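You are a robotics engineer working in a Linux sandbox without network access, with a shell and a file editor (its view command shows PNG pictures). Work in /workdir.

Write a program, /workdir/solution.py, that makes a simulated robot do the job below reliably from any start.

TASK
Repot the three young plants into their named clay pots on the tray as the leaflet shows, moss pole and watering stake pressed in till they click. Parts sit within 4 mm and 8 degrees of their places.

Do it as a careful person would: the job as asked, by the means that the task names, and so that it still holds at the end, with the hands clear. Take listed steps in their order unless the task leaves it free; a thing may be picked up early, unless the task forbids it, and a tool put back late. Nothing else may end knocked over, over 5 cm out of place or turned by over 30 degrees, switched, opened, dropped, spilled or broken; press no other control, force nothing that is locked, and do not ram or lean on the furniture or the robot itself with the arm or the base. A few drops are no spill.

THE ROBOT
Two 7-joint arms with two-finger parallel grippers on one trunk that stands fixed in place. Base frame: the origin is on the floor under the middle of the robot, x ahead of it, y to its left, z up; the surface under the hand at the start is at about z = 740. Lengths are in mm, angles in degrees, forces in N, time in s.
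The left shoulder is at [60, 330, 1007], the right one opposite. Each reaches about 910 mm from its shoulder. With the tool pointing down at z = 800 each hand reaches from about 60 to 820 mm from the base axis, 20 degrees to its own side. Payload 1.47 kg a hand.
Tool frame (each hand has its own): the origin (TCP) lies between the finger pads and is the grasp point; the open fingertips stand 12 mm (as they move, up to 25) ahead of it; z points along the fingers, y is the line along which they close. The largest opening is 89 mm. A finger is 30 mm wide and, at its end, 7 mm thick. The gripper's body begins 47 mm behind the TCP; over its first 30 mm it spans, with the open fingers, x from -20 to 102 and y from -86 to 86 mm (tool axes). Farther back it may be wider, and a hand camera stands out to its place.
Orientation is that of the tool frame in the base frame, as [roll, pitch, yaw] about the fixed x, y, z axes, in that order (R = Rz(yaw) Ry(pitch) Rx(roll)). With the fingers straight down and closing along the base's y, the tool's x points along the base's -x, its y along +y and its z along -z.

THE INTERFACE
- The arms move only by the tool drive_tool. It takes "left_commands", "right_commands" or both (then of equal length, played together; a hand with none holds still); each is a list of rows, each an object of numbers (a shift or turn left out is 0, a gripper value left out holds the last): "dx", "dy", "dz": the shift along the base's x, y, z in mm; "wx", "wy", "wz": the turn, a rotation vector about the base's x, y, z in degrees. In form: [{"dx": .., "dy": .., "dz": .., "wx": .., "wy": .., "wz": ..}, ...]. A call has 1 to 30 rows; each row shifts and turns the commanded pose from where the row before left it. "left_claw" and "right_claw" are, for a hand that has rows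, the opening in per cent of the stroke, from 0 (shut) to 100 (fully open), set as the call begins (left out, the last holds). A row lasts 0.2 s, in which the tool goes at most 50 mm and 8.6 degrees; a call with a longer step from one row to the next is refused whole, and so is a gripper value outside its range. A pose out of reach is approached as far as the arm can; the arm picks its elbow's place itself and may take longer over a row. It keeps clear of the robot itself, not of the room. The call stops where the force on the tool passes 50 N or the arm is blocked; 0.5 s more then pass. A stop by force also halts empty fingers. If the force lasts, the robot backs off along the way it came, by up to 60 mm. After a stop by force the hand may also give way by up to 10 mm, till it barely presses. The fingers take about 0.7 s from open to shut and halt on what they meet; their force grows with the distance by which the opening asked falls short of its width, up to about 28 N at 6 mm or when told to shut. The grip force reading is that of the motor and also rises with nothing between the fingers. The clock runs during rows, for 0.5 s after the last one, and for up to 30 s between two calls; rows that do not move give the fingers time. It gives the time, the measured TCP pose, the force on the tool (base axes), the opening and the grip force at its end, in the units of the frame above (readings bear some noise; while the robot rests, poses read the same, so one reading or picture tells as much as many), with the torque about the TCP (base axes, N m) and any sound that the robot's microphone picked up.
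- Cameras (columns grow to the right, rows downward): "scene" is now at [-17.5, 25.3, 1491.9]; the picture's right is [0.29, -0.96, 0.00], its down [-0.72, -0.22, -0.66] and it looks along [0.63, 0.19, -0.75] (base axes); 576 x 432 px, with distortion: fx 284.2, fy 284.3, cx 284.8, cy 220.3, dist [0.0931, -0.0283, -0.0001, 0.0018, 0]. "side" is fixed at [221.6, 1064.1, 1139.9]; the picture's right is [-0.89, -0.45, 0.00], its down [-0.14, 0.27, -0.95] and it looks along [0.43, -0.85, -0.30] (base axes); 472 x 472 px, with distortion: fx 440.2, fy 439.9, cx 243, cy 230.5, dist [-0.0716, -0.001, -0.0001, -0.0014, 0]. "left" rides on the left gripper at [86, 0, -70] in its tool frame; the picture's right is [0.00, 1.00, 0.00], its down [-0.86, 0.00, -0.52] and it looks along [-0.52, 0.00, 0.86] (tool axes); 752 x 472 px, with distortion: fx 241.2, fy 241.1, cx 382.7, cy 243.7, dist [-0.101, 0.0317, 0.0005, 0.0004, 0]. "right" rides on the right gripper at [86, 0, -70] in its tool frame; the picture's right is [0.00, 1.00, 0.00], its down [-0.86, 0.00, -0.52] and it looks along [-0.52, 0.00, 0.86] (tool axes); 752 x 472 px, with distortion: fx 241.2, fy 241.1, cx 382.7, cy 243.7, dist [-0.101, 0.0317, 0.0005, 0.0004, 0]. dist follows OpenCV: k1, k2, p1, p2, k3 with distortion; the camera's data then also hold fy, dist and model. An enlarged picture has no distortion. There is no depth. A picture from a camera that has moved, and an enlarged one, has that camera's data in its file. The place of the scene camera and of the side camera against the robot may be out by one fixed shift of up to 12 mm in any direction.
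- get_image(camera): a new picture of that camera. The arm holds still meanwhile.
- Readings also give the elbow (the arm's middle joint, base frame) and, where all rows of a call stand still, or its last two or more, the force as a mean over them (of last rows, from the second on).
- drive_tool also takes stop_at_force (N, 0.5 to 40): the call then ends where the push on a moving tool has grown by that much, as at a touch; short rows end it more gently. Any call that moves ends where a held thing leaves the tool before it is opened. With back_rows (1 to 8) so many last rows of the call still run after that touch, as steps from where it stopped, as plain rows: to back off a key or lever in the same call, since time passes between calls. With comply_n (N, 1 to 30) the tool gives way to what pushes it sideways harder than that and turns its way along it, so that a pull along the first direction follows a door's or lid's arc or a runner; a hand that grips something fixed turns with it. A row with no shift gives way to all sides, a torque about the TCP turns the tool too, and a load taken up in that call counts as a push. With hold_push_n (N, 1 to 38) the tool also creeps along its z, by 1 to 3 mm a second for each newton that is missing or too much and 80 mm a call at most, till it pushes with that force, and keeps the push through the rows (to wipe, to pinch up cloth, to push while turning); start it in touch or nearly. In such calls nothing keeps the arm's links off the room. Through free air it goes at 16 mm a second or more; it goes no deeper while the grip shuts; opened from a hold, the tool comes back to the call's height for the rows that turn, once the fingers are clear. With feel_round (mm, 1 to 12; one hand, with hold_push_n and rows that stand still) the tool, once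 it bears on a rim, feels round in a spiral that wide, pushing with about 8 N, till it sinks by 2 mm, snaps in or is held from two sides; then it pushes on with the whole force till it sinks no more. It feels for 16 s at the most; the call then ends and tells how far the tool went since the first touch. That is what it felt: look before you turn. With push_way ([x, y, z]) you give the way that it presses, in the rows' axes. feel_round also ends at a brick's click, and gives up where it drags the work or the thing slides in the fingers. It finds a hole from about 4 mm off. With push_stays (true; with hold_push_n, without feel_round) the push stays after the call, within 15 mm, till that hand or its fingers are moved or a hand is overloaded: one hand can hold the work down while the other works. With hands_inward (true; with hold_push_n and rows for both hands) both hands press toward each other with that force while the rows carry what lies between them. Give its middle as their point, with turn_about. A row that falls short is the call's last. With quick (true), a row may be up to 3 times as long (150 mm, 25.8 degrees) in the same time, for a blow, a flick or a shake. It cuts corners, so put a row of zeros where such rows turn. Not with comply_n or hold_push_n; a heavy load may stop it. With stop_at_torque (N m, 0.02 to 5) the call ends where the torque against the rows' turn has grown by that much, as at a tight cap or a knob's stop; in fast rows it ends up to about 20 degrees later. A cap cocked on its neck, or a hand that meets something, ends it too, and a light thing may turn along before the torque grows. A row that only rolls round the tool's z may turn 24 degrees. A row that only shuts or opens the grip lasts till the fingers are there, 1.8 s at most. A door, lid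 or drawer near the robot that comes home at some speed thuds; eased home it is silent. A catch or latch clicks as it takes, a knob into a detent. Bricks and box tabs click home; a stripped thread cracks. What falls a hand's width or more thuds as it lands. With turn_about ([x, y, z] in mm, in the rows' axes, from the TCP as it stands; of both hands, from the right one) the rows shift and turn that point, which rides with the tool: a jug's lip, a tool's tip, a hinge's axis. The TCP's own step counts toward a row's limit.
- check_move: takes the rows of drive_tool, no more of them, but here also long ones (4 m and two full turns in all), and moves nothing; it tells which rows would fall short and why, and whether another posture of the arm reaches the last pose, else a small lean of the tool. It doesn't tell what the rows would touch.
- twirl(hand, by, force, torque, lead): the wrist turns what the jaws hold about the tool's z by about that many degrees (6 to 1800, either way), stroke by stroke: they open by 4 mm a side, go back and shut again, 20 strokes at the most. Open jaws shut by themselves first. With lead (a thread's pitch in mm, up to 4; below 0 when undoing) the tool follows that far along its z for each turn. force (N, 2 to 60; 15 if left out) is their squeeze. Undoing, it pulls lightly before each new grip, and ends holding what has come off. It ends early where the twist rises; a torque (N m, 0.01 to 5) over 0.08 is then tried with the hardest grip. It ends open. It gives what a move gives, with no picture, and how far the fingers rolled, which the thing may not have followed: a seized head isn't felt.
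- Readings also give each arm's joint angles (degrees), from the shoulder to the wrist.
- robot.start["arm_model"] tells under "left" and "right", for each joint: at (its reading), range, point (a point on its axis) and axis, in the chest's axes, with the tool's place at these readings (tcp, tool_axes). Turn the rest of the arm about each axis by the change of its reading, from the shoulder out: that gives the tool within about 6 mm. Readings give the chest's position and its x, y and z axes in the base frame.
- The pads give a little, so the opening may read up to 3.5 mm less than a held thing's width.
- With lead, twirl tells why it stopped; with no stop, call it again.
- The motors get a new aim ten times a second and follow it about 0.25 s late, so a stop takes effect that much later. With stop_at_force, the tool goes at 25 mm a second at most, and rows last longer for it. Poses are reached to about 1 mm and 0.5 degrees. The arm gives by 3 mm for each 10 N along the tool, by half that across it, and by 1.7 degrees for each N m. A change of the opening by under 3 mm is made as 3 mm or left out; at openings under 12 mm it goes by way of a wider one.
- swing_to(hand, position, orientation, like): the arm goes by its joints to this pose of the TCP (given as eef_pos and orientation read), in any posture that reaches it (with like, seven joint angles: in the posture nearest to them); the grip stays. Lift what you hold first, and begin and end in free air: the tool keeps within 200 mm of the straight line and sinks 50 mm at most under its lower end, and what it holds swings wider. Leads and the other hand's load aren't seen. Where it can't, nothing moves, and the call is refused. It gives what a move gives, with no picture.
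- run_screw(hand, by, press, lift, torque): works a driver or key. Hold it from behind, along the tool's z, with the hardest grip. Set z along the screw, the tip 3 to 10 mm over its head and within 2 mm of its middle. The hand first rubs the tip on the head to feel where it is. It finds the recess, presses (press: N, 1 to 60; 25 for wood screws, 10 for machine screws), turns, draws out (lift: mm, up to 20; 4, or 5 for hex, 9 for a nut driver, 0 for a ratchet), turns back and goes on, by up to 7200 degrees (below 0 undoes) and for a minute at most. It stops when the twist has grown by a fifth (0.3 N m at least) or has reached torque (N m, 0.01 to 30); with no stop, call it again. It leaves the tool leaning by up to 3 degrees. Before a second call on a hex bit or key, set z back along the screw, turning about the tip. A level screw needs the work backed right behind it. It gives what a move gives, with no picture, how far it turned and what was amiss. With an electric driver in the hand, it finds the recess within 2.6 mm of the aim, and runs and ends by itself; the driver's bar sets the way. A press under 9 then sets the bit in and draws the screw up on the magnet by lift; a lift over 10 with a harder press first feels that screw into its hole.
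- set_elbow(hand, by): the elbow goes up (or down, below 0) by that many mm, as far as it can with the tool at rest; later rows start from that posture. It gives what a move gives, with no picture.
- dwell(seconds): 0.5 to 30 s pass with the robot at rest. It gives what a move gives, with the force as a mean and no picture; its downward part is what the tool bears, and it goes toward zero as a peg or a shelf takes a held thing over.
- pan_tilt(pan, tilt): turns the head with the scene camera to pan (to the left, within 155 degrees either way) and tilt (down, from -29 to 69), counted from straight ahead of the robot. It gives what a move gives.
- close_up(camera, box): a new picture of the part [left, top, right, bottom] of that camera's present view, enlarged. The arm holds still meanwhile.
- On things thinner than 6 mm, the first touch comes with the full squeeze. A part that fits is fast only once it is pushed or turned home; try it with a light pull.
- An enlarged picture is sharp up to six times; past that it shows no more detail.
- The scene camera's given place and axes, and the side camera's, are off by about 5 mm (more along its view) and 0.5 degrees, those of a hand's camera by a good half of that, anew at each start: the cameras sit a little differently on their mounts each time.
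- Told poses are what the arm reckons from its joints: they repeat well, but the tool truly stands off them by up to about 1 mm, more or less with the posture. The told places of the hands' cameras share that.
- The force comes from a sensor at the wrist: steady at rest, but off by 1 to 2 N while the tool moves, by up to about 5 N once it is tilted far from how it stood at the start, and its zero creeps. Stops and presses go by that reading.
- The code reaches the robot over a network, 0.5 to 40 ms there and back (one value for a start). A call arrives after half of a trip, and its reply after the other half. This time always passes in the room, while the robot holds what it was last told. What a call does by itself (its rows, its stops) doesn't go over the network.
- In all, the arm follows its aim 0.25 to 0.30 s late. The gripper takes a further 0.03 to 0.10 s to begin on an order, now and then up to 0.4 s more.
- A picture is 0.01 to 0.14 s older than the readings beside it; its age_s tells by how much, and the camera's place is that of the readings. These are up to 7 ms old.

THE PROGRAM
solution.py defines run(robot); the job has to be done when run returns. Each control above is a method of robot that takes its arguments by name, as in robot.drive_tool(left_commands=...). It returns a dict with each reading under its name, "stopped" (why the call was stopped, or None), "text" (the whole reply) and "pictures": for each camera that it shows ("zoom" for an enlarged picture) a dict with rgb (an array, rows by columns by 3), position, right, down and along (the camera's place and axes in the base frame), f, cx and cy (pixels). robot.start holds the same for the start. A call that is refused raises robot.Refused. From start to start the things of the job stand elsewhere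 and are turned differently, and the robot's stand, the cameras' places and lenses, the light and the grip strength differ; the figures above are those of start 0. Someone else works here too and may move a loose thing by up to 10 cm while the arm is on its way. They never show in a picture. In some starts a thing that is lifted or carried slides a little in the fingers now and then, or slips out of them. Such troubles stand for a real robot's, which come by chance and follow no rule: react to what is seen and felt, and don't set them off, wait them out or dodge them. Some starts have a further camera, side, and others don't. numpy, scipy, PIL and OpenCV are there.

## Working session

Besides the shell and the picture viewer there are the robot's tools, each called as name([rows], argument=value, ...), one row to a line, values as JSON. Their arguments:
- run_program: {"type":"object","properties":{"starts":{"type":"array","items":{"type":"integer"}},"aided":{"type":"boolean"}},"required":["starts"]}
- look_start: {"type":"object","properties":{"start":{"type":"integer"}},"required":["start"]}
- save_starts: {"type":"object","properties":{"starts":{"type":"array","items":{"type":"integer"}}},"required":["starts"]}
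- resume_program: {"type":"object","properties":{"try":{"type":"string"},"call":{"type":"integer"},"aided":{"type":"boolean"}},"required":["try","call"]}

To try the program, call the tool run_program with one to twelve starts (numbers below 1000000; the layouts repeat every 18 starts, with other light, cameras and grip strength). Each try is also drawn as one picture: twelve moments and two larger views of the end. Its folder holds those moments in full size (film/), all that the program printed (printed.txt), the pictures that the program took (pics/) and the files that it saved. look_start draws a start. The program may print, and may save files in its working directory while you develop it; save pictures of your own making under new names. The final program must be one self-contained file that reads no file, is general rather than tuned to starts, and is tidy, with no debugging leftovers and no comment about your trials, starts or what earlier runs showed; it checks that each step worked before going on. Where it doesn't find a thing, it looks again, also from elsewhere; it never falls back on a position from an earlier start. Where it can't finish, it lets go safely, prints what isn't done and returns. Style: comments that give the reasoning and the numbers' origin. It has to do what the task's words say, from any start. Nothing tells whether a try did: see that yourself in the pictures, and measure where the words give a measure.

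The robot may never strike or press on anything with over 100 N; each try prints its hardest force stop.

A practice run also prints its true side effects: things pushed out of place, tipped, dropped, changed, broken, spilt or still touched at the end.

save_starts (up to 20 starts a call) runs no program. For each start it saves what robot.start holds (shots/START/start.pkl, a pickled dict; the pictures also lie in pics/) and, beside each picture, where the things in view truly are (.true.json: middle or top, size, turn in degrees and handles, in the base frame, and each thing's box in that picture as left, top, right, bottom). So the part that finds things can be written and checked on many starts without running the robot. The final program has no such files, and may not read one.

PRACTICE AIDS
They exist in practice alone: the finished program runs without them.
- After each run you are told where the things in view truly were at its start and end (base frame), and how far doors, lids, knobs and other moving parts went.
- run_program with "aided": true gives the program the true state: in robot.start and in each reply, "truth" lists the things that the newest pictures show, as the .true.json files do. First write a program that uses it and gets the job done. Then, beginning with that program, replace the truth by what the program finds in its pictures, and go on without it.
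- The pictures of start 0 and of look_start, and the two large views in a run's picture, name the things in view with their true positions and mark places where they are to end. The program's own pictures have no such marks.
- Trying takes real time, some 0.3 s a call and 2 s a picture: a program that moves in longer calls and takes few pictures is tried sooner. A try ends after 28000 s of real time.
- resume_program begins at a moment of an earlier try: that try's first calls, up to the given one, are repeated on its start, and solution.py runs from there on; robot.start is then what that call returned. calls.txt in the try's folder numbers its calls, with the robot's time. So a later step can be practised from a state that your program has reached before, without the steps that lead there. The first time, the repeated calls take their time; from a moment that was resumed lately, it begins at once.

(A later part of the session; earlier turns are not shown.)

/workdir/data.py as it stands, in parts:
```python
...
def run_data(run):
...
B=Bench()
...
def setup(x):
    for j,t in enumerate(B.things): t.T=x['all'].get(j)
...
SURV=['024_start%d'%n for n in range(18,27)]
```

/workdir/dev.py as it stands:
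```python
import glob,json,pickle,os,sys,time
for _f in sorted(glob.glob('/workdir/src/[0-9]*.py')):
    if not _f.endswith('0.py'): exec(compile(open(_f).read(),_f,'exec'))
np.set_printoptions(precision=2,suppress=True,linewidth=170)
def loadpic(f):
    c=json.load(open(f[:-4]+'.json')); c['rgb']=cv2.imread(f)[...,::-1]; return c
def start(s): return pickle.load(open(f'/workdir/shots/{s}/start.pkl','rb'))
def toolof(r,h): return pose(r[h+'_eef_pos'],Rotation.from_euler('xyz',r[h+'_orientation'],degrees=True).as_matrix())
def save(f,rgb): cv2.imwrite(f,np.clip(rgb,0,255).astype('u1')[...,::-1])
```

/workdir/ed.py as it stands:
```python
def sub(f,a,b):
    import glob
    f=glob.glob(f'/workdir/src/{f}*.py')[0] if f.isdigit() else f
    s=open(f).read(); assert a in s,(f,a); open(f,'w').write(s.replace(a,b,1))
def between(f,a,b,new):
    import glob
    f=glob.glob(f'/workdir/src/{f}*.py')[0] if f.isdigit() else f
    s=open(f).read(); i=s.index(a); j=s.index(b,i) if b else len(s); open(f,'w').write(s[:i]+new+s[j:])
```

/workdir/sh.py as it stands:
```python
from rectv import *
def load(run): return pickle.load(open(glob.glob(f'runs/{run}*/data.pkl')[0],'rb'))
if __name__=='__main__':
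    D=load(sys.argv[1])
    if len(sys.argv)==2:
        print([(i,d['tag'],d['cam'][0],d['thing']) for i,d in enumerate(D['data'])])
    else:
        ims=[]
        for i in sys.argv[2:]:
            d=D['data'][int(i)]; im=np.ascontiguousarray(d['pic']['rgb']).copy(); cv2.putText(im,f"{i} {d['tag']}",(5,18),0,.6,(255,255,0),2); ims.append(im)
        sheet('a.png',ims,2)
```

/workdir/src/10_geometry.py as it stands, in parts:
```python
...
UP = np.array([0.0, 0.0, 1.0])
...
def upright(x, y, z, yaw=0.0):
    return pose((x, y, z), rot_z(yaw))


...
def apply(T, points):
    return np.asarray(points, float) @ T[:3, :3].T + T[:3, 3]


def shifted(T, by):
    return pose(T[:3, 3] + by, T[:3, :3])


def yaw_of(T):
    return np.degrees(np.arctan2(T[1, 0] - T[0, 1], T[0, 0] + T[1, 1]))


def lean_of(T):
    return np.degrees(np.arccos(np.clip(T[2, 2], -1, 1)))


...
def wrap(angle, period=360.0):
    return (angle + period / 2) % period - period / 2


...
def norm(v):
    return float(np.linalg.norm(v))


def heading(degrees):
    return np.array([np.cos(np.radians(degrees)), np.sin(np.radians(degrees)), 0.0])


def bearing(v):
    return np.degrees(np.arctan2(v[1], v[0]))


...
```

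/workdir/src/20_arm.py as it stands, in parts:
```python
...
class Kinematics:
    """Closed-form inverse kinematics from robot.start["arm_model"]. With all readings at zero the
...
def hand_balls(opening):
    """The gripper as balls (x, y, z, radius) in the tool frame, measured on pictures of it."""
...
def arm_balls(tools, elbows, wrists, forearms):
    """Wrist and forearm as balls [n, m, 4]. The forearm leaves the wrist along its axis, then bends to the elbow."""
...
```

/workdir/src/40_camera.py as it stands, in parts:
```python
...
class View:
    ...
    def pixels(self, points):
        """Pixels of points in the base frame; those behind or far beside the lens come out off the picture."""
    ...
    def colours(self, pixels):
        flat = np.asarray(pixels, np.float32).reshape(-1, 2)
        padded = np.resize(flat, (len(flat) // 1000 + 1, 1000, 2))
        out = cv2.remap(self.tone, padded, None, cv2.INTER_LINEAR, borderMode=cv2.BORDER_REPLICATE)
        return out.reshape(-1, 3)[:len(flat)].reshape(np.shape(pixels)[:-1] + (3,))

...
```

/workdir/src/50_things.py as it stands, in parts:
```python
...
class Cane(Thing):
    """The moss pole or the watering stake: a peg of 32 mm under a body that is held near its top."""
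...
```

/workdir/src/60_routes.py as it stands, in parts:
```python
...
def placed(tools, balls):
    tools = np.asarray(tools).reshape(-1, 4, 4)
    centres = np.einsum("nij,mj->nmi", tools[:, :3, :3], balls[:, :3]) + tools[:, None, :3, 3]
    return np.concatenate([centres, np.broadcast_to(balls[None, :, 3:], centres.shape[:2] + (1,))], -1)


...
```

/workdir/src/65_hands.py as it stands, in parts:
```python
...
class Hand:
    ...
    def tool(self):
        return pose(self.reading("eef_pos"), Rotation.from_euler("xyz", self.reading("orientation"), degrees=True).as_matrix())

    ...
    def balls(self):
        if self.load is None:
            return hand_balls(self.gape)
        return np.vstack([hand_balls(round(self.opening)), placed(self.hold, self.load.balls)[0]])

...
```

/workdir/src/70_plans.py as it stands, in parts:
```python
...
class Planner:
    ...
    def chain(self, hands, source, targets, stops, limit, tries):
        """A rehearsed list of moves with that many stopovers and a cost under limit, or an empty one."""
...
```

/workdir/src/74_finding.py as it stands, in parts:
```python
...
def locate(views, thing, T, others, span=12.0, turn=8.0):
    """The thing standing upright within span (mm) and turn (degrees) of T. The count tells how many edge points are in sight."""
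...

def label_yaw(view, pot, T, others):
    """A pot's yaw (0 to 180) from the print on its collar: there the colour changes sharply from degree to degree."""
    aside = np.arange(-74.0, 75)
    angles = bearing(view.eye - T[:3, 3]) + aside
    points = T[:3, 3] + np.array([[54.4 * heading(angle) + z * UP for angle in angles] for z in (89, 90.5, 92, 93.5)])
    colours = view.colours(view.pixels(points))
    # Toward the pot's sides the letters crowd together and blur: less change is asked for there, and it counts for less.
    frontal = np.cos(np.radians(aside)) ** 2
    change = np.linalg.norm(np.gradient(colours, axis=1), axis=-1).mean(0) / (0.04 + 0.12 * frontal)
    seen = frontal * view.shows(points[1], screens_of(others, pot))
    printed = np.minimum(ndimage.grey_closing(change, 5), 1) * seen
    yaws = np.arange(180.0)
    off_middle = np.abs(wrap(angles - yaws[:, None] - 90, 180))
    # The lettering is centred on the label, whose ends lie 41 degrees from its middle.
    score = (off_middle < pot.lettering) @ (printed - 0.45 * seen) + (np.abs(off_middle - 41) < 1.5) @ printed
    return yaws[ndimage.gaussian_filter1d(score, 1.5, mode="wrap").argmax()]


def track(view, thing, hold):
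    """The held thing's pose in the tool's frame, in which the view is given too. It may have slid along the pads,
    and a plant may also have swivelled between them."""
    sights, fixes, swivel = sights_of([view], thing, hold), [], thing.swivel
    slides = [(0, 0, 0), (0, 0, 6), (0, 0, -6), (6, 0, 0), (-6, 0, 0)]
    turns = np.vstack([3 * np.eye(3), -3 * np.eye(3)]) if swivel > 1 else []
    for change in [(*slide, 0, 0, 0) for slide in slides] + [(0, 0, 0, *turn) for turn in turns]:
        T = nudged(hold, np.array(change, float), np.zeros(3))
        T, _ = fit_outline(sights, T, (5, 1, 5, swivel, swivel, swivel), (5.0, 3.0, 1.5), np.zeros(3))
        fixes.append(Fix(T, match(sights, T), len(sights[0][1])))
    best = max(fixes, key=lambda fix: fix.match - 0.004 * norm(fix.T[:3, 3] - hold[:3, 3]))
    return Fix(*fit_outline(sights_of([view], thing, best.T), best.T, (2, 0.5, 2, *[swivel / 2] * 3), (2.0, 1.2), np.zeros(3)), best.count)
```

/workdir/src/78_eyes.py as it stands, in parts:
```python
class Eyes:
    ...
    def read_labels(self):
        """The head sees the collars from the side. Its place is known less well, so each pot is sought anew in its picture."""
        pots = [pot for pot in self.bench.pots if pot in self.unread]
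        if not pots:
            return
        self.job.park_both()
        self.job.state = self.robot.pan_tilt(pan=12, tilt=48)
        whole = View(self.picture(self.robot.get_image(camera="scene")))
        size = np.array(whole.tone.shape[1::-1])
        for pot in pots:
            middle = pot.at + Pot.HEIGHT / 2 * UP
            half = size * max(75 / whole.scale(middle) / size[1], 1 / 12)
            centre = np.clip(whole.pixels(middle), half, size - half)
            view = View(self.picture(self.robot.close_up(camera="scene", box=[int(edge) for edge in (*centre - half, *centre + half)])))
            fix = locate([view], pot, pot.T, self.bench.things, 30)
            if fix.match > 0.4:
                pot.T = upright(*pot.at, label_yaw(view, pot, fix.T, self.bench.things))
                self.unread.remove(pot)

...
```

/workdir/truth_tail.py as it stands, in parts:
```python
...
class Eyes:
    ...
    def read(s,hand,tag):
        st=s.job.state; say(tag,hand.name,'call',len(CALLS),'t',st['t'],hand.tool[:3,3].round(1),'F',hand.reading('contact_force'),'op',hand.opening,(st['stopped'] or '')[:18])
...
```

```bash
cd /workdir && cut -c1-200 runs/025_start1/log.txt; cat o10.txt | cut -c1-330
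```

```text
=== survey c0 t0
   c13 t19 open [3, 4, 5, 6, 7, 8, 11, 10, 9, 12, 13] [[729, 67], [693, -278], [563, -92], [741, 420], [483, 493], [419, 182], [552, 155], [588, 12], [387, -46], [797, -230], [693, -278], [588, -325],
=== labels c19 t35 [89, -28, -19] [-2, 61, 70] unread 0
--- terracotta pot left az -135 tilt 9 t final c19 t35
    entry p7 terracotta p ev 144 moved [ 0.2 -1. ] y0 err [1 1 0] y0
    grasp p8 terracotta p ev 137 moved [-0.1  0.1] y-0 err [1 1 0] y0
  lifted c29 t52 op 10.9 gf 27.5
    near p9 tray ev 61 moved [0.5 1.1] y0 err [2 1 0] y0
    load  err [1 0 1] y-1
    feel 4.0 stop short [-0.   0.6  9.4] F [ 0.2  0.1 -2.3] c33
    out p10 terracotta p ev 143 moved [-0.6  0.7] y0 err [1 1 0] y-1
--- cream pot left az -60 tilt 9  final c36 t63
    entry p11 cream pot ev 143 moved [0.  1.2] y0 err [1 0 0] y0
    grasp p12 cream pot ev -135 moved [0. 0.] y0 err [-22 -78   0] y1
!!! TROUBLE the cream pot is not where it was c43 t75
=== survey c45 t79
   c56 t94 open [4, 5, 6, 7, 8, 11, 10, 9, 12, 13] [[730, 68], [689, -272], [563, -92], [727, 205], [505, 571], [419, 182], [552, 155], [588, 12], [387, -46], [797, -230], [693, -278], [588, -325], [5
=== labels c61 t112 [0, -29, 0] [0, 60, 70] unread 0
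--- cream pot left az -135 tilt 9  final c61 t112
    entry p19 cream pot ev 140 moved [0.3 1.4] y0 err [0 0 0] y0
    grasp p20 cream pot ev 137 moved [-0.3 -0. ] y-0 err [0 0 0] y0
  lifted c70 t129 op 10.9 gf 28.2
    near p21 tray ev 152 moved [-2.1 -2.5] y0 err [ 0 -1  0] y0
    load SLID [0.8 0.6 5.2] [-0.1 -0.1  0. ] err [ 0 -1  0] y-1
    feel 4.0 stop short [-0.4  0.6  9.2] F [-0.6  0.7 -2.4] c75
    out p22 cream pot ev 141 moved [-0.2  0.1] y0 err [ 0 -1  0] y-2
--- slate pot right az -30 tilt 9  final c80 t146
    entry p23 slate pot ev 144 moved [-1.3  1.6] y-0 err [0 0 0] y0
    grasp p24 slate pot ev 137 moved [0.4 0. ] y0 err [0 0 0] y0
  lifted c92 t169 op 10.9 gf 27.6
    near p25 tray ev 66 moved [0.7 1.7] y-1 err [0 1 0] y0
    load  err [-1  1  2] y2
    feel 4.0 stop short [ 0.3 -0.2  9.2] F [-0.3  0.  -2.1] c96
    out p26 slate pot ev 144 moved [ 0.3 -1.8] y0 err [0 0 0] y2
=== labels c105 t189 [0, 1, -11] [0, 1, -11] unread 0
--- slate pot right az -45 tilt 9  final c105 t189
    entry p30 slate pot ev 145 moved [ 0.  -0.3] y0 err [0 0 0] y-9
    grasp p31 slate pot ev 139 moved [-0.1 -0.4] y-0 err [ 0 -1  0] y-9
  lifted c114 t206 op 10.9 gf 27.6
    near p32 tray ev 59 moved [ 0.1 -0.5] y-0 err [1 0 0] y0
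    load  err [0 0 2] y-8
    feel 4.0 stop short [ 0.4 -0.3  9.4] F [-0.1  0.3 -2.3] c118
    out p33 slate pot ev 146 moved [-1.1 -0.3] y-0 err [1 0 0] y-8
=== labels c126 t223 [0, 0, 7] [0, 1, 7] unread 0
--- slate pot right az -30 tilt 9  final c126 t223
    entry p36 slate pot ev 145 moved [0.2 0.2] y-0 err [1 1 0] y-1
    grasp p37 slate pot ev 139 moved [ 0.1 -0.4] y-0 err [1 0 0] y-1
  lifted c134 t239 op 10.9 gf 27.9
    near p38 tray ev 75 moved [-0.1  0.4] y-0 err [0 0 0] y0
    load  err [1 1 1] y0
    feel 4.0 stop short [0.7 0.1 9.9] F [-0.1  0.3 -2. ] c139
    out p39 slate pot ev 145 moved [-0.6 -1.4] y-0 err [1 0 0] y0
=== labels c147 t256 [0, 0, -9] [0, 1, -9] unread 0
--- drain disc for the terracotta pot left az 0 tilt 8 t final c147 t256
    entry p42 drain disc f ev 48 moved [-1.5  1.7] y0 err [0 0 0] y0
    grasp p43 drain disc f ev 36 moved [-0.4  0.4] y-0 err [0 0 0] y0
  lifted c156 t273 op 12.2 gf 27.8
    near p44 terracotta p ev 105 moved [-0.1 -0.7] y-0 err [1 0 0] y-1
    load  err [-1  0  0] y0
    near p45 terracotta p ev 98 moved [0.2 0.4] y-0 err [1 0 0] y-1
    load  err [0 0 0] y0
    feel 4.0 free short [ 0.4 -0.3 -0.1] F [-0.3 -0.2 -0.4] c163
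    out p46 drain disc f ev 32 moved [0.4 0.2] y-1 err [0 0 0] y0
--- drain disc for the cream pot left az 0 tilt 15 t final c166 t290
    entry p47 drain disc f ev 48 moved [-1.8  1.8] y1 err [0 0 0] y0
    grasp p48 drain disc f ev 33 moved [-0.7  0.2] y-0 err [0 0 0] y0
  lifted c177 t308 op 12.2 gf 27.8
    near p49 cream pot ev 116 moved [1.2 0.1] y-0 err [2 0 0] y-1
    load  err [ 0 -1  0] y0
    near p50 cream pot ev 110 moved [-0.4  0.4] y-0 err [1 0 0] y-1
    load  err [0 0 0] y0
    feel 4.0 free short [0.  0.3 0.2] F [-0.5 -0.4 -0.4] c184
    out p51 drain disc f ev 40 moved [ 0.8 -0.5] y0 err [1 0 0] y1
--- drain disc for the slate pot right az -30 tilt 15 t final c187 t323
    entry p52 drain disc f ev 48 moved [-1.1  4.3] y0 err [0 0 0] y0
    grasp p53 drain disc f ev 36 moved [-0.7 -0.1] y-0 err [-1  0  0] y0
  lifted c200 t347 op 12.2 gf 28.0
    near p54 slate pot ev 117 moved [0.1 0.3] y0 err [1 0 0] y-9
    load  err [-1 -1  1] y0
    near p55 slate pot ev 112 moved [ 0.2 -0.3] y0 err [1 0 0] y-9
    load  err [-1  0  0] y0
    feel 4.0 free short [ 0.3 -0.5  0.2] F [-0.1  0.2  0.1] c206
    out p56 drain disc f ev 37 moved [0.6 0.1] y-2 err [0 1 0] y0
--- elephant ear left az -81 tilt 59 t final c209 t362
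    entry p57 elephant ear ev 244 moved [-4.4  2.5] y0 err [ 0 -1  0] y0
    grasp p58 elephant ear ev 219 moved [-0.   0.5] y0 err [0 0 0] y0
  lifted c224 t388 op 19.5 gf 27.8
    near p59 slate pot ev 0 moved [0. 0.] y0 err [1 0 0] y-9
    near p59 tray ev 0 moved [0. 0.] y0 err [0 0 0] y0
    load  err [0 0 0] y0
    near p60 slate pot ev 40 moved [-1.1  0.7] y0 err [0 1 0] y-9
    load  err [0 0 0] y0
    feel 4.0 stop short [-0.3 -0.3  9. ] F [-0.4  1.8 -0.9] c230
    out p61 elephant ear ev 249 moved [ 0.1 -0.3] y-0 err [1 0 0] y0
--- money tree right az -59 tilt 39  STOPOVER [ 420. -250.] c233 t405
    entry p62 money tree ev 243 moved [-6.1  2.8] y-0 err [-2  1  0] y0
    grasp p63 money tree ev 96 moved [ 2.3 -0.9] y-1 err [0 0 0] y-1
  lifted c246 t430 op 18.9 gf 28.3
    load SLID [-0.5 -0.4  2.4] [ 0.9 -1.3  0.6] err [-2  0 -1] y-2
    feel 4.0 stop short [0.7 0.8 8.1] F [ 0.  -0.1 -1.7] c251
    out p65 money tree ev 292 moved [-0.2 -0. ] y2 err [-1  0  0] y0
--- money tree left az 45 tilt 74 t final c256 t447
    entry p66 money tree ev 256 moved [ 2.3 -0.9] y-1 err [ 2 -1  0] y-1
    grasp p67 money tree ev 0 moved [0. 0.] y0 err [ 2 -1  0] y-1
  lifted c270 t471 op 17.9 gf 27.7
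    near p68 cream pot ev 0 moved [0. 0.] y0 err [1 0 0] y-1
    near p68 tray ev 0 moved [0. 0.] y0 err [0 0 0] y0
    load SLID [1.8 0.2 0.8] [ 1.1  0.8 -0.4] err [ 1 -2  2] y1
    near p69 cream pot ev 0 moved [0. 0.] y0 err [1 0 0] y-1
    near p69 tray ev 0 moved [0. 0.] y0 err [0 0 0] y0
    load  err [ 2 -1  3] y0
    feel 4.0 stop short [ 0.2 -0.6 10.9] F [-0.6  2.3 -1.4] c276
    out p70 money tree ev 222 moved [-0.6  1.1] y-1 err [2 0 0] y-1
--- monstera right az -40 tilt 60 t STOPOVER [ 420. -110.] c279 t488
    entry p71 monstera ev 355 moved [-4.7  2.3] y-1 err [ 0 -1  0] y-1
    grasp p72 monstera ev 272 moved [ 0.2 -0.2] y1 err [ 0 -1  0] y-1
  lifted c293 t516 op 32.6 gf 27.8
    load SLID [-0.2  0.6  0.7] [-1.3  0.   0.1] err [-2 -1  0] y-2
    feel 4.0 stop short [0.4 0.1 8.7] F [ 0.4 -0.3 -0.7] c298
    out p74 monstera ev 381 moved [0.1 1.2] y1 err [0 0 0] y-1
--- monstera right az 129 tilt 84 t final c301 t530
    entry p75 monstera ev 274 moved [-1.3 -0.3] y2 err [-1 -1  0] y0
    grasp p76 monstera ev 172 moved [0.9 0.3] y-2 err [0 0 0] y-1
  lifted c313 t552 op 33.6 gf 27.9
    near p77 terracotta p ev 0 moved [0. 0.] y0 err [1 0 0] y-1
    near p77 tray ev 0 moved [0. 0.] y0 err [0 0 0] y0
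    load SLID [ 0.6 -3.6  1. ] [1.4 0.5 1.2] err [-2  4  0] y0
    feel 6.0 stop short [ 0.9 -0.2 14.7] F [0.2 1.  0.4] c317
!!! TROUBLE the monstera does not go into its place c318 t566
    load SLID [-1.   2.1 -1.3] [ 0.2 -0.3 -0.7] err [-3 -1  0] y0
    feel 4.0 stop short [-0.2 -0.4  8.7] F [0.3 0.6 0.6] c323
    out p79 monstera ev 274 moved [ 0.9 -1. ] y0 err [-2  0  0] y1
=== survey c328 t585
   c341 t605 open [9, 12, 13] [[728, 67], [689, -272], [563, -92], [727, 204], [728, 67], [729, -68], [728, 204], [729, 67], [731, -69], [422, -110], [728, 68], [729, -69], [593, -94], [533, -91], [85
--- monstera right az 129 tilt 84 t final c341 t605
    entry p83 monstera ev 278 moved [-0.  -0.5] y-0 err [-2 -1  0] y1
    grasp p84 monstera ev 175 moved [0.4 0.1] y1 err [-2 -1  0] y2
  lifted c351 t634 op 33.6 gf 27.3
    near p85 terracotta p ev 0 moved [0. 0.] y0 err [1 0 0] y-1
    near p85 tray ev 0 moved [0. 0.] y0 err [0 0 0] y0
    load SLID [ 0.8 -3.7  1.6] [-1.8  0.1  1.6] err [-3  5  1] y1
    feel 6.0 stop short [ 0.7  1.1 15.2] F [ 0.   0.8 -0.6] c355
!!! TROUBLE the monstera does not go into its place c356 t647
    load  err [-6  2  1] y0
    feel 4.0 stop short [-0.1  0.6  9.9] F [0.4 0.5 0.7] c361
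    out p87 monstera ev 282 moved [ 3.4 -2.2] y1 err [-2  0  0] y1
=== survey c366 t666
   c380 t689 open [9, 12, 13] [[728, 67], [689, -272], [563, -92], [727, 204], [728, 67], [729, -68], [728, 204], [729, 67], [731, -69], [426, -112], [728, 68], [729, -69], [593, -94], [533, -91], [85
--- monstera right az 129 tilt 84 t final c380 t689
    entry p91 monstera ev 276 moved [ 0.2 -0.2] y-1 err [-2 -1  0] y0
    grasp p92 monstera ev 174 moved [0.6 0.3] y1 err [-1  0  0] y1
  lifted c390 t719 op 33.6 gf 27.7
    near p93 terracotta p ev 0 moved [0. 0.] y0 err [1 0 0] y-1
    near p93 tray ev 0 moved [0. 0.] y0 err [0 0 0] y0
    load SLID [ 0.8 -4.   1.1] [-1.   0.1  1.7] err [-4  4  0] y0
    feel 6.0 stop short [-0.5  1.1 14.4] F [-0.1  1.   0.2] c394
!!! TROUBLE the monstera does not go into its place c395 t733
    load SLID [ 0.4  5.1 -0.6] [ 1.5  0.5 -2.5] err [-1  0  2] y2
    feel 4.0 stop short [-0.3  0.1 10.6] F [0.  0.3 0.6] c400
    out p95 monstera ev 268 moved [-1.1 -0.9] y-2 err [-1  0  0] y0
END c406 t756 cpu 99
start 1  terr L75/10 ;  crea L-60/10 ;  slat R165/10 ;  drai L0/8 ;  drai L0/16 ;  drai R180/16 ;  elep L-81/60 ;  mone R-90/40 STOP;  mone L45/75 ;  mons R-40/60 STOP;  mons R129/84 ;  moss L45/45 ;  wate L60/30 ;All three plants are repotted.
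   cpu 26 t 468
start 2  terr L0/10 ;  crea L30/10 ;  slat L123/18 ;  drai L0/0 ;  drai L0/8 ;  drai L180/8 ;  elep L-81/30 ;  mone R-15/60 STOP;  mone L45/75 ;  mons R45/85 STOP;  mons L-90/45 STOP;  mons L45/85 ;  moss L75/30 ;  wate L60/15 ;All three plants are repotted.
   cpu 41 t 467
start 3  terr L60/10 ;  crea L90/10 ;  slat R165/10 ;  drai L0/8 ;  drai L90/16 ;  drai R120/16 ;  elep L-21/72 STOP;  elep L-81/60 ;  mone R45/75 STOP;  mone L45/75 ;  mons R45/85 STOP;  mons L45/85 ;  moss L45/45 ;  wate L60/30 ;All three plants are repotted.
   cpu 62 t 501
start 4  terr L-90/10 ;  crea L-168/18 ;  slat R135/10 ;  drai L0/8 ;  drai L-120/8 ;  drai L0/16 ;  elep L-81/60 ;  mone L-90/40 STOP;  mone L45/75 ;  mons R45/85 STOP;  mons L45/85 STOP;  mons L45/85 ;  moss L30/45 ;  wate L45/30 ;All three plants are repotted.
   cpu 54 t 465
start 5  terr L0/10 ;  crea L135/10 ;  slat L-45/10 ;  drai L0/0 ;  drai L-150/16 ;  drai L0/8 ;  elep L-81/30 ;  mone L0/75 STOP;  mone L45/75 ;  mons R45/75 STOP;  mons L-90/45 STOP;  mons L45/85 ;  moss L105/30 ;  wate L45/15 ;All three plants are repotted.
   cpu 42 t 458
start 6  terr L-165/10 ;  crea L-150/10 ;  slat L-150/10 ;  drai L0/0 ;  drai L30/8 ;Looking again, as no grip found for the drain disc for the slate pot.
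Looking again, as no grip found for the drain disc for the slate pot.
Looking again, as no grip found for the drain disc for the slate pot.
Not in place: drain disc for the slate pot, elephant ear, money tree, monstera, moss pole, watering stake.
   cpu 13 t 198
start 7  terr L-165/10 ;  crea L105/10 ;  slat R-30/10 ;  drai L180/8 ;  drai L0/16 ;  drai R150/16 ;  elep L-81/30 ;  mone R-60/40 STOP;  mone L105/85 ;  mons R45/75 STOP;  mons L-90/45 STOP;  mons L45/85 ;  moss L30/45 ;  wate L45/30 ;All three plants are repotted.
   cpu 62 t 492
start 8  terr L-30/10 ;  crea L30/10 ;  slat L30/10 ;  drai L0/8 ;  drai L-150/8 ;  drai L60/16 ;  elep L-21/72 STOP;  elep L-81/30 ;  mone L0/60 ;  mons R45/75 STOP;  mons L45/85 ;  moss L30/45 ;  wate L30/30 ;All three plants are repotted.
   cpu 46 t 428
start 9  terr L165/10 ;  crea L135/10 ;  slat L-75/10 ;  drai L180/8 ;  drai L120/8 ;  drai L-90/16 ;  elep L-81/30 ;  mone L-15/75 STOP;  mone L45/75 ;  mons R45/75 STOP;  mons L45/85 ;  moss L15/45 ;  wate L30/15 ;All three plants are repotted.
   cpu 45 t 431
start 10  terr L105/10 ;  crea L30/10 ;  slat L135/10 ;  drai L0/0 ;  drai L180/8 ;  drai L0/16 ;  elep L-21/72 STOP;  elep L-81/30 ;  mone R15/75 STOP;  mone L45/75 ;  mons R45/75 STOP;  mons L-90/45 STOP;  mons L129/84 ;  moss L45/45 ;  wate L45/15 ;All three plants are repotted.
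   cpu 56 t 502
start 11  terr L-165/10 ;  crea L105/10 ;  slat L-105/10 ;  drai L180/8 ;  drai L150/16 ;  drai R0/16 ;  elep L-21/72 STOP;  elep L-81/60 ;  mone L0/60 ;  mons R45/75 STOP;  mons L45/85 ;  moss L30/45 ;  wate L30/30 ;All three plants are repotted.
   cpu 34 t 452
start 12  terr L0/10 ;  crea L-30/10 ;  slat L90/10 ;  drai L0/0 ;  drai L30/8 ;  drai L-30/16 ;  elep L-81/30 ;  mone R0/75 STOP;  mone L45/75 ;  mons R45/75 STOP;  mons L45/75 STOP;  mons L2/84 ;  moss L45/45 ;  wate L75/15 ;All three plants are repotted.
   cpu 69 t 470
start 13  terr L-60/10 ;  crea L-135/10 ;  slat L105/10 ;  drai L180/8 ;  drai L180/8 ;  drai L90/16 ;  elep L-21/72 STOP;  elep L-81/60 ;  mone R0/75 STOP;  mone L45/75 ;  mons R45/75 STOP;  mons L45/85 ;  moss L45/45 ;  wate L60/15 ;All three plants are repotted.
   cpu 63 t 472
start 14  terr L-60/10 ;  crea L30/10 ;  slat L-150/10 ;  drai L0/8 ;  drai L0/8 ;  drai L-30/16 ;  elep L-81/60 ;  mone R-60/40 STOP;  mone L45/75 ;Looking again, as no grip found for the monstera.
  mons R-40/60 STOP;  mons R-90/45 STOP;  mons L129/84 ;  moss L45/45 ;  wate L45/15 ;All three plants are repotted.
   cpu 64 t 474
start 15  terr L135/10 ;  crea L-30/10 ;  slat L-45/10 ;  drai L0/8 ;  drai L180/8 ;  drai L120/8 ;  elep L-2/77 STOP;  elep L-81/30 ;  mone L0/75 STOP;  mone L45/75 ;  mons R45/75 STOP;  mons L-40/60 STOP;  mons L129/84 ;  moss L45/45 ;  wate L75/15 ;All three plants are repotted.
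   cpu 53 t 481
start 16  terr L0/10 ;  crea L30/10 ;  slat L-105/10 ;  drai L-150/8 ;  drai L150/8 ;  drai R-120/16 ;  elep L-81/30 ;  mone L0/60 ;  mons R45/75 STOP;  mons L-90/45 STOP;  mons L129/84 ;  moss L45/45 ;  wate L60/30 ;All three plants are repotted.
   cpu 69 t 454
start 17  terr L-165/10 ;  crea L105/10 ;  slat R108/18 ;  drai L30/8 ;  drai L-120/16 ;  drai R0/16 ;  elep L-81/30 ;  mone L-75/40 STOP;  mone L0/75 ;  mons R45/75 STOP;  mons L-90/45 STOP;  mons L45/85 ;  moss L45/45 ;  wate L30/30 ;All three plants are repotted.
   cpu 29 t 471
```

```bash
cd /workdir && python3 sh.py 025_start1 29 35 77 76 && ls runs/025_start1/film && sed -n 312,319p runs/025_start1/calls.txt | cut -c1-200
```

```text
00_0s.png
01_41s.png
02_67s.png
03_113s.png
04_143s.png
05_189s.png
06_236s.png
07_320s.png
08_401s.png
09_559s.png
10_655s.png
11_757s.png
312 551.7 s drive_tool
313 552.9 s drive_tool
314 559.1 s drive_tool
315 559.2 s get_image
316 560.5 s drive_tool
317 563.7 s drive_tool
318 566.7 s drive_tool
319 572.5 s drive_tool
```

View /workdir/a.png

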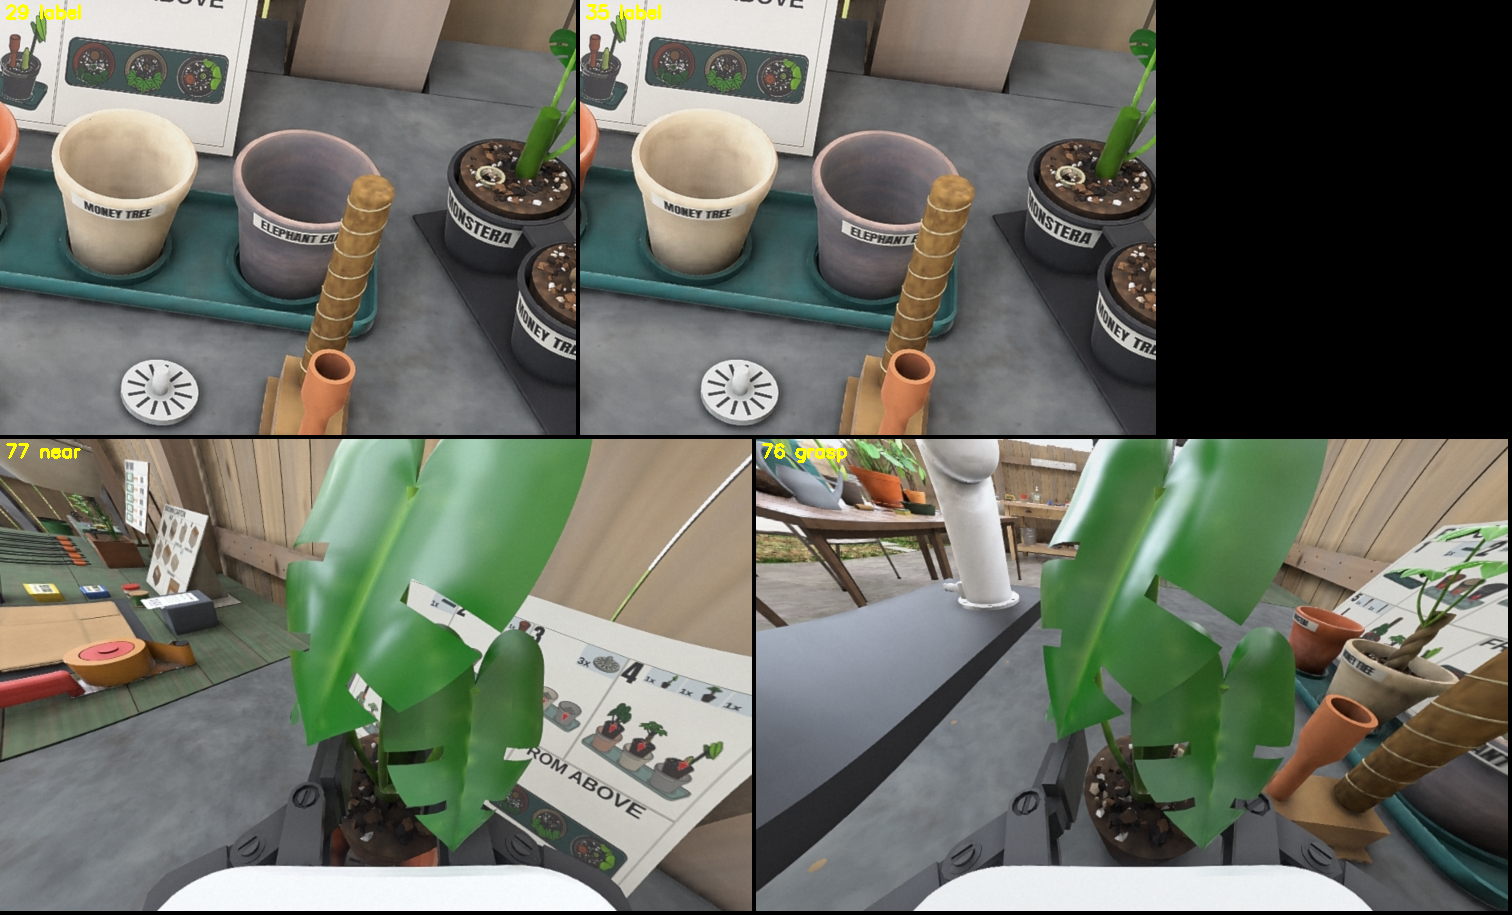

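```bash
cd /workdir && cat > t41.py <<'EOF'
from data import *
D=run_data('025_start1'); C=D['calls']
for i,c in((77,317),(85,355),(93,394)):
    x=D['data'][i]; st=C[c-1]; tool=toolof(st,'right'); print(tool[:3,3],st['right_contact_force'],st['right_ft_torque'],st['right_joint angles'],st['right_elbow'], 'tilt',180-lean_of(tool),bearing(tool[:3,2]))
    kin=Kinematics(D['start']['arm_model']['right'],np.array(D['start']['chest position'])); T,p,a=kin.chain(np.array(st['right_joint angles']))
    hb=hand_balls(33); balls=np.vstack([placed(tool,hb)[0],arm_balls(tool[None],p[3][None],p[4][None],a[4][None])[0]])
    for k,T in x['all'].items():
        if k==9: continue
        d=cKDTree(apply(T,B.things[k].cloud)).query(balls[:,:3])[0]-balls[:,3]; j=d.argmin()
        if d[j]<40: print('   ',B.things[k].name,round(d[j],1),hb[j] if j<len(hb) else ('arm',j-len(hb),balls[j]))
    print('   held', [ (t['centre'],t['yaw'],t['tilt']) for t in x['truth'] if 'monst' in t['name']], 'leaflet',x['belief'][14][:3,3], x['tool'][:3,3])
EOF
python3 t41.py 2>&1 | cut -c1-250
```

```text
[706.3 200.  918.8] [0.2, 1.0, 0.4] [-0.21, 0.12, -0.03] [28.2, 70.5, 26.3, 68.6, 3.6, -40.5, -36.3] [305.8, -172.0, 1061.1] tilt 83.11791824400022 38.158675245318655
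    money tree -1.7 [  0.    62.12 -52.92   7.  ]
   held [([718.0, 204.0, 975.0], -88.0, 1)] leaflet [856.48 194.73 740.  ] [704.8 200.9 973.5]
[706.  200.  919.6] [0.0, 0.8, -0.6] [-0.14, 0.09, -0.04] [25.4, 70.8, 27.9, 69.6, -4.0, -39.8, -33.1] [313.0, -183.0, 1060.1] tilt 83.63773499743783 41.27197032352934
    money tree -1.5 [  0.    62.12 -52.92   7.  ]
   held [([719.0, 203.0, 975.0], -92.0, 1)] leaflet [856.48 194.73 740.  ] [705.  200.  973.8]
[704.9 200.5 919.1] [-0.1, 1.0, 0.2] [-0.21, 0.09, -0.06] [23.3, 72.0, 34.1, 69.7, -1.7, -39.8, -40.0] [316.9, -186.8, 1056.0] tilt 83.37470641073963 40.59693643511898
    money tree -2.1 [  0.    62.12 -52.92   7.  ]
   held [([719.0, 204.0, 975.0], -91.0, 0)] leaflet [856.48 194.73 740.  ] [704.6 200.6 973.8]
```

View /workdir/runs/025_start1/film/09_559s.png

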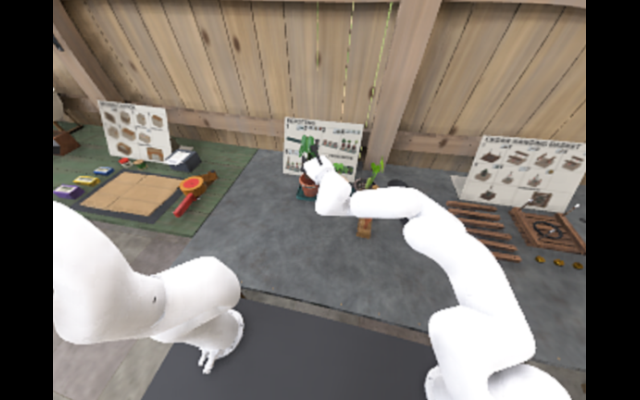

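```bash
cd /workdir && cat > t42.py <<'EOF'
from data import *
import dev
def labels(runs):
    for r in runs:
        D=run_data(r)
        for i,x in enumerate(D['data']):
            if x['tag']!='label' or 'dist' in x['pic'] and np.any(x['pic']['dist']): continue
            v=x['view']; setup(x)
            if 'belief' in x:
                for t,T in zip(B.things,x['belief']): t.T=T
            c=np.array(v.tone.shape[1::-1])/2
            ks=[k for k in(3,4,5) if k in x['true']]
            if not ks: continue
            k=min(ks,key=lambda k:norm(v.pixels(B.things[k].at+50*UP)-c)); yield r,i,x,k
if __name__=='__main__':
  for r,i,x,k in labels(sys.argv[1:] or ['025_start1']+SURV):
    v=x['view']; p=B.things[k]; g=locate([v],p,p.T,B.things,30); y0=label_yaw(v,p,g.T,B.things); off=p.at-g.T[:3,3]; v.place=shifted(v.place,off)
    y1=label_yaw(v,p,p.T,B.things); T0=x['true'][k]
    print(r[-2:],i,k,'m%.2f'%g.match,off.round(),round(wrap(y0-yaw_of(T0),180)),round(wrap(y1-yaw_of(T0),180)),'(%d)'%wrap(yaw_of(T0)+90-bearing(v.eye-T0[:3,3]),180),end=' | ')
EOF
python3 t42.py 2>&1 | fold -w 200
```

```text
t1 4 3 m0.97 [ 6. -4. -0.] 0 0 (-29) | t1 5 4 m0.68 [ 8. -7. -0.] 0 0 (17) | t1 6 5 m0.91 [ 9. -5. -0.] 0 0 (49) | t1 17 3 m0.96 [ 6. -3. -0.] -1 -1 (-12) | t1 18 4 m0.70 [ 7. -8. -0.] 0 0 (13) | t1 2
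8 4 m0.68 [ 6. -3. -0.] -1 -1 (-1) | t1 29 5 m0.99 [ 6. -2. -0.] -9 -9 (5) | t1 35 5 m0.94 [ 6. -2. -0.] -1 -1 (15) | t1 41 5 m0.94 [ 6. -2. -0.] -9 0 (7) | 18 1 3 m0.99 [ 5. -1.  0.] 0 0 (68) | 18 2 
4 m0.76 [ 4. -1.  0.] -1 -1 (-58) | 18 3 5 m0.88 [ 2. -1.  0.] -1 -1 (-15) | 19 1 3 m0.97 [ -1. -16.  -0.] 0 0 (-29) | 19 2 4 m0.70 [  1. -16.  -0.] 1 1 (17) | 19 3 5 m0.91 [  1. -11.  -0.] 0 0 (48) |
 20 1 3 m0.76 [-29. -15.  -0.] 2 2 (64) | 20 2 4 m0.53 [-23. -10.  -0.] -1 -1 (-36) | 20 3 5 m0.78 [-21.  -6.  -0.] 0 0 (5) | 21 1 3 m0.79 [-25.  -0.  -0.] -1 -1 (-30) | 21 2 4 m0.54 [-18.  -1.  -0.] 
-1 -1 (25) | 21 3 5 m0.82 [-13.   1.  -0.] -1 -1 (-39) | 22 1 3 m0.96 [ 2. -1. -0.] 1 1 (72) | 22 2 4 m0.71 [ 4.  1. -0.] 1 1 (-18) | 22 3 5 m0.91 [ 4.  2. -0.] 0 0 (-38) | 23 1 3 m0.97 [-4.  6.  0.] 
0 0 (21) | 23 2 4 m0.69 [-6.  3.  0.] -1 -1 (37) | 23 3 5 m0.92 [-5.  2.  0.] 0 0 (51) | 24 1 3 m0.98 [11.  5.  0.] 1 1 (49) | 24 2 4 m0.80 [10.  5.  0.] 0 0 (-38) | 24 3 5 m0.92 [9. 5. 0.] -1 -1 (-68
) | 25 1 3 m0.98 [-7.  3. -0.] 0 0 (47) | 25 2 4 m0.76 [-5.  3. -0.] -1 -1 (53) | 25 3 5 m0.88 [-4.  4. -0.] -1 -1 (-20) | 26 1 3 m0.79 [-21. -12.   0.] -1 -1 (-62) | 26 2 4 m0.54 [-16. -13.  -0.] 0 0
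 (-34) | 26 3 5 m0.72 [-19.  -8.  -0.] 2 2 (-27) | 
```

```bash
cd /workdir && python3 - <<'EOF'
from ed import *
between('74','    yaws = np.arange(180.0)','def track(','''    # With the letters closed over, the paper is a band that is bluer than any of the pots; it ends 41 degrees from its middle.
    paper = ndimage.grey_closing(colours[..., 2], (1, 9)).mean(0)
    rise = np.clip(ndimage.correlate1d(paper, [-1, -1, 0, 1, 1]) / 0.6, -1, 1) * ndimage.minimum_filter1d(seen, 5)
    yaws = np.arange(180.0)
    off_middle = wrap(angles - yaws[:, None] - 90, 180)
    ends = -np.sign(off_middle) * (np.abs(np.abs(off_middle) - 41) < 1.5)
    score = (np.abs(off_middle) < pot.lettering) @ (printed - 0.45 * seen) + 3 * ends @ rise
    return yaws[ndimage.gaussian_filter1d(score, 1.5, mode="wrap").argmax()]


''')
sub('78','''            fix = locate([view], pot, pot.T, self.bench.things, 30)
            if fix.match > 0.4:
                pot.T = upright(*pot.at, label_yaw(view, pot, fix.T, self.bench.things))''','''            fix = locate([view], pot, pot.T, self.bench.things, 42)
            if fix.match > 0.4:
                view.place = shifted(view.place, pot.at - fix.T[:3, 3])
                pot.T = upright(*pot.at, label_yaw(view, pot, self.bench.things))''')
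sub('74','def label_yaw(view, pot, T, others):','def label_yaw(view, pot, others):')
sub('74','''    angles = bearing(view.eye - T[:3, 3]) + aside
    points = T[:3, 3] + np''','''    angles = bearing(view.eye - pot.at) + aside
    points = pot.at + np''')
s=open('t42.py').read()
s=s[:s.index("    v=x['view']; p=B")]+'''    v=x['view']; p=B.things[k]; g=locate([v],p,p.T,B.things,42); off=p.at-g.T[:3,3]; v.place=shifted(v.place,off); T0=x['true'][k]
    E=lambda o:round(wrap(label_yaw(v,p,o)-yaw_of(T0),180)); y1=E(B.things); ys=[]
    for a in(-45,-30,-15,0,15,30,45):
        c=Cane('c',[(12.3,32),(12.3,222)],1); d=heading(bearing(v.eye-p.at)); c.T=upright(*(p.at+54*heading(bearing(d)+a)+60*d)[:2],760); ys.append(E([c]))
    print(r[-2:],i,k,'m%.2f'%g.match,y1,'(%d)'%wrap(yaw_of(T0)+90-bearing(v.eye-T0[:3,3]),180),ys)
'''
open('t42.py','w').write(s)
EOF
python3 t42.py 2>&1 | cut -c1-70 | paste - - 
```

```text
t1 4 3 m0.97 -1 (-29) [0, 0, -1, -1, 1, 0, -1]	t1 5 4 m0.68 0 (17) [0, 0, 1, 0, 0, 0, 0]
t1 6 5 m0.91 1 (49) [1, 1, 1, -2, 21, 1, 1]	t1 17 3 m0.97 -1 (-12) [-1, -1, -1, -1, -1, -1, -1]
t1 18 4 m0.70 0 (13) [0, 0, 0, 1, 0, 0, 0]	t1 28 4 m0.67 0 (-1) [0, 0, 0, 0, 0, 0, 0]
t1 29 5 m1.00 0 (5) [3, 13, 13, 0, 0, 0, 0]	t1 35 5 m0.94 0 (15) [-1, 4, 5, 0, 0, 0, 0]
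t1 41 5 m0.94 0 (7) [1, 13, 13, 1, 1, 0, 0]	18 1 3 m0.99 1 (68) [1, 1, 1, 1, -1, 18, 26]
18 2 4 m0.76 -2 (-58) [-2, 16, -9, -2, -2, -2, -2]	18 3 5 m0.88 -1 (-15) [-1, -1, -1, 0, -12, -1, -1]
19 1 3 m0.97 0 (-29) [1, 1, 0, -1, 1, 0, 0]	19 2 4 m0.70 1 (17) [1, 0, 3, 2, 1, 1, 1]
19 3 5 m0.91 1 (48) [1, 1, 1, -1, 19, 1, 1]	20 1 3 m0.79 1 (64) [1, 1, 1, 1, -3, 7, 7]
20 2 4 m0.54 -2 (-35) [-2, -2, 7, 2, -2, -2, -2]	20 3 5 m0.75 0 (5) [0, 0, 0, 0, 0, 0, 0]
21 1 3 m0.84 -1 (-30) [-1, -1, -1, -5, -2, -2, -1]	21 2 4 m0.54 -1 (25) [-1, -1, 3, 3, 13, -1, -1]
21 3 5 m0.85 -1 (-39) [-1, -1, 7, -9, -1, -1, -1]	22 1 3 m0.96 2 (72) [2, 2, 2, 2, 0, 17, 18]
22 2 4 m0.71 0 (-18) [0, 0, 0, 1, 0, 1, 0]	22 3 5 m0.91 0 (-38) [0, 0, 7, -11, 1, 0, 0]
23 1 3 m0.97 0 (21) [0, -2, -2, -2, 0, 0, 0]	23 2 4 m0.69 -1 (37) [-1, -1, -1, -1, -1, -1, -1]
23 3 5 m0.92 1 (51) [1, 1, 1, -4, -4, 29, 1]	24 1 3 m0.98 1 (49) [1, 1, 1, 0, 12, 38, 1]
24 2 4 m0.80 0 (-38) [0, -1, -21, -9, -1, 0, 0]	24 3 5 m0.92 -1 (-68) [-12, -12, -5, -1, -1, -1, -1]
25 1 3 m0.98 0 (47) [0, 0, 1, -1, 15, 0, 0]	25 2 4 m0.76 0 (53) [0, 0, 0, -1, -2, 28, 3]
25 3 5 m0.88 -1 (-20) [-1, -1, -1, -12, -12, 0, -1]	26 1 3 m0.78 -1 (-62) [16, 15, 0, -3, -1, -1, -1]
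26 2 4 m0.55 0 (-34) [0, 0, 1, -11, 1, 0, 0]	26 3 5 m0.74 0 (-27) [0, 0, 0, -20, -9, 1, 0]
```

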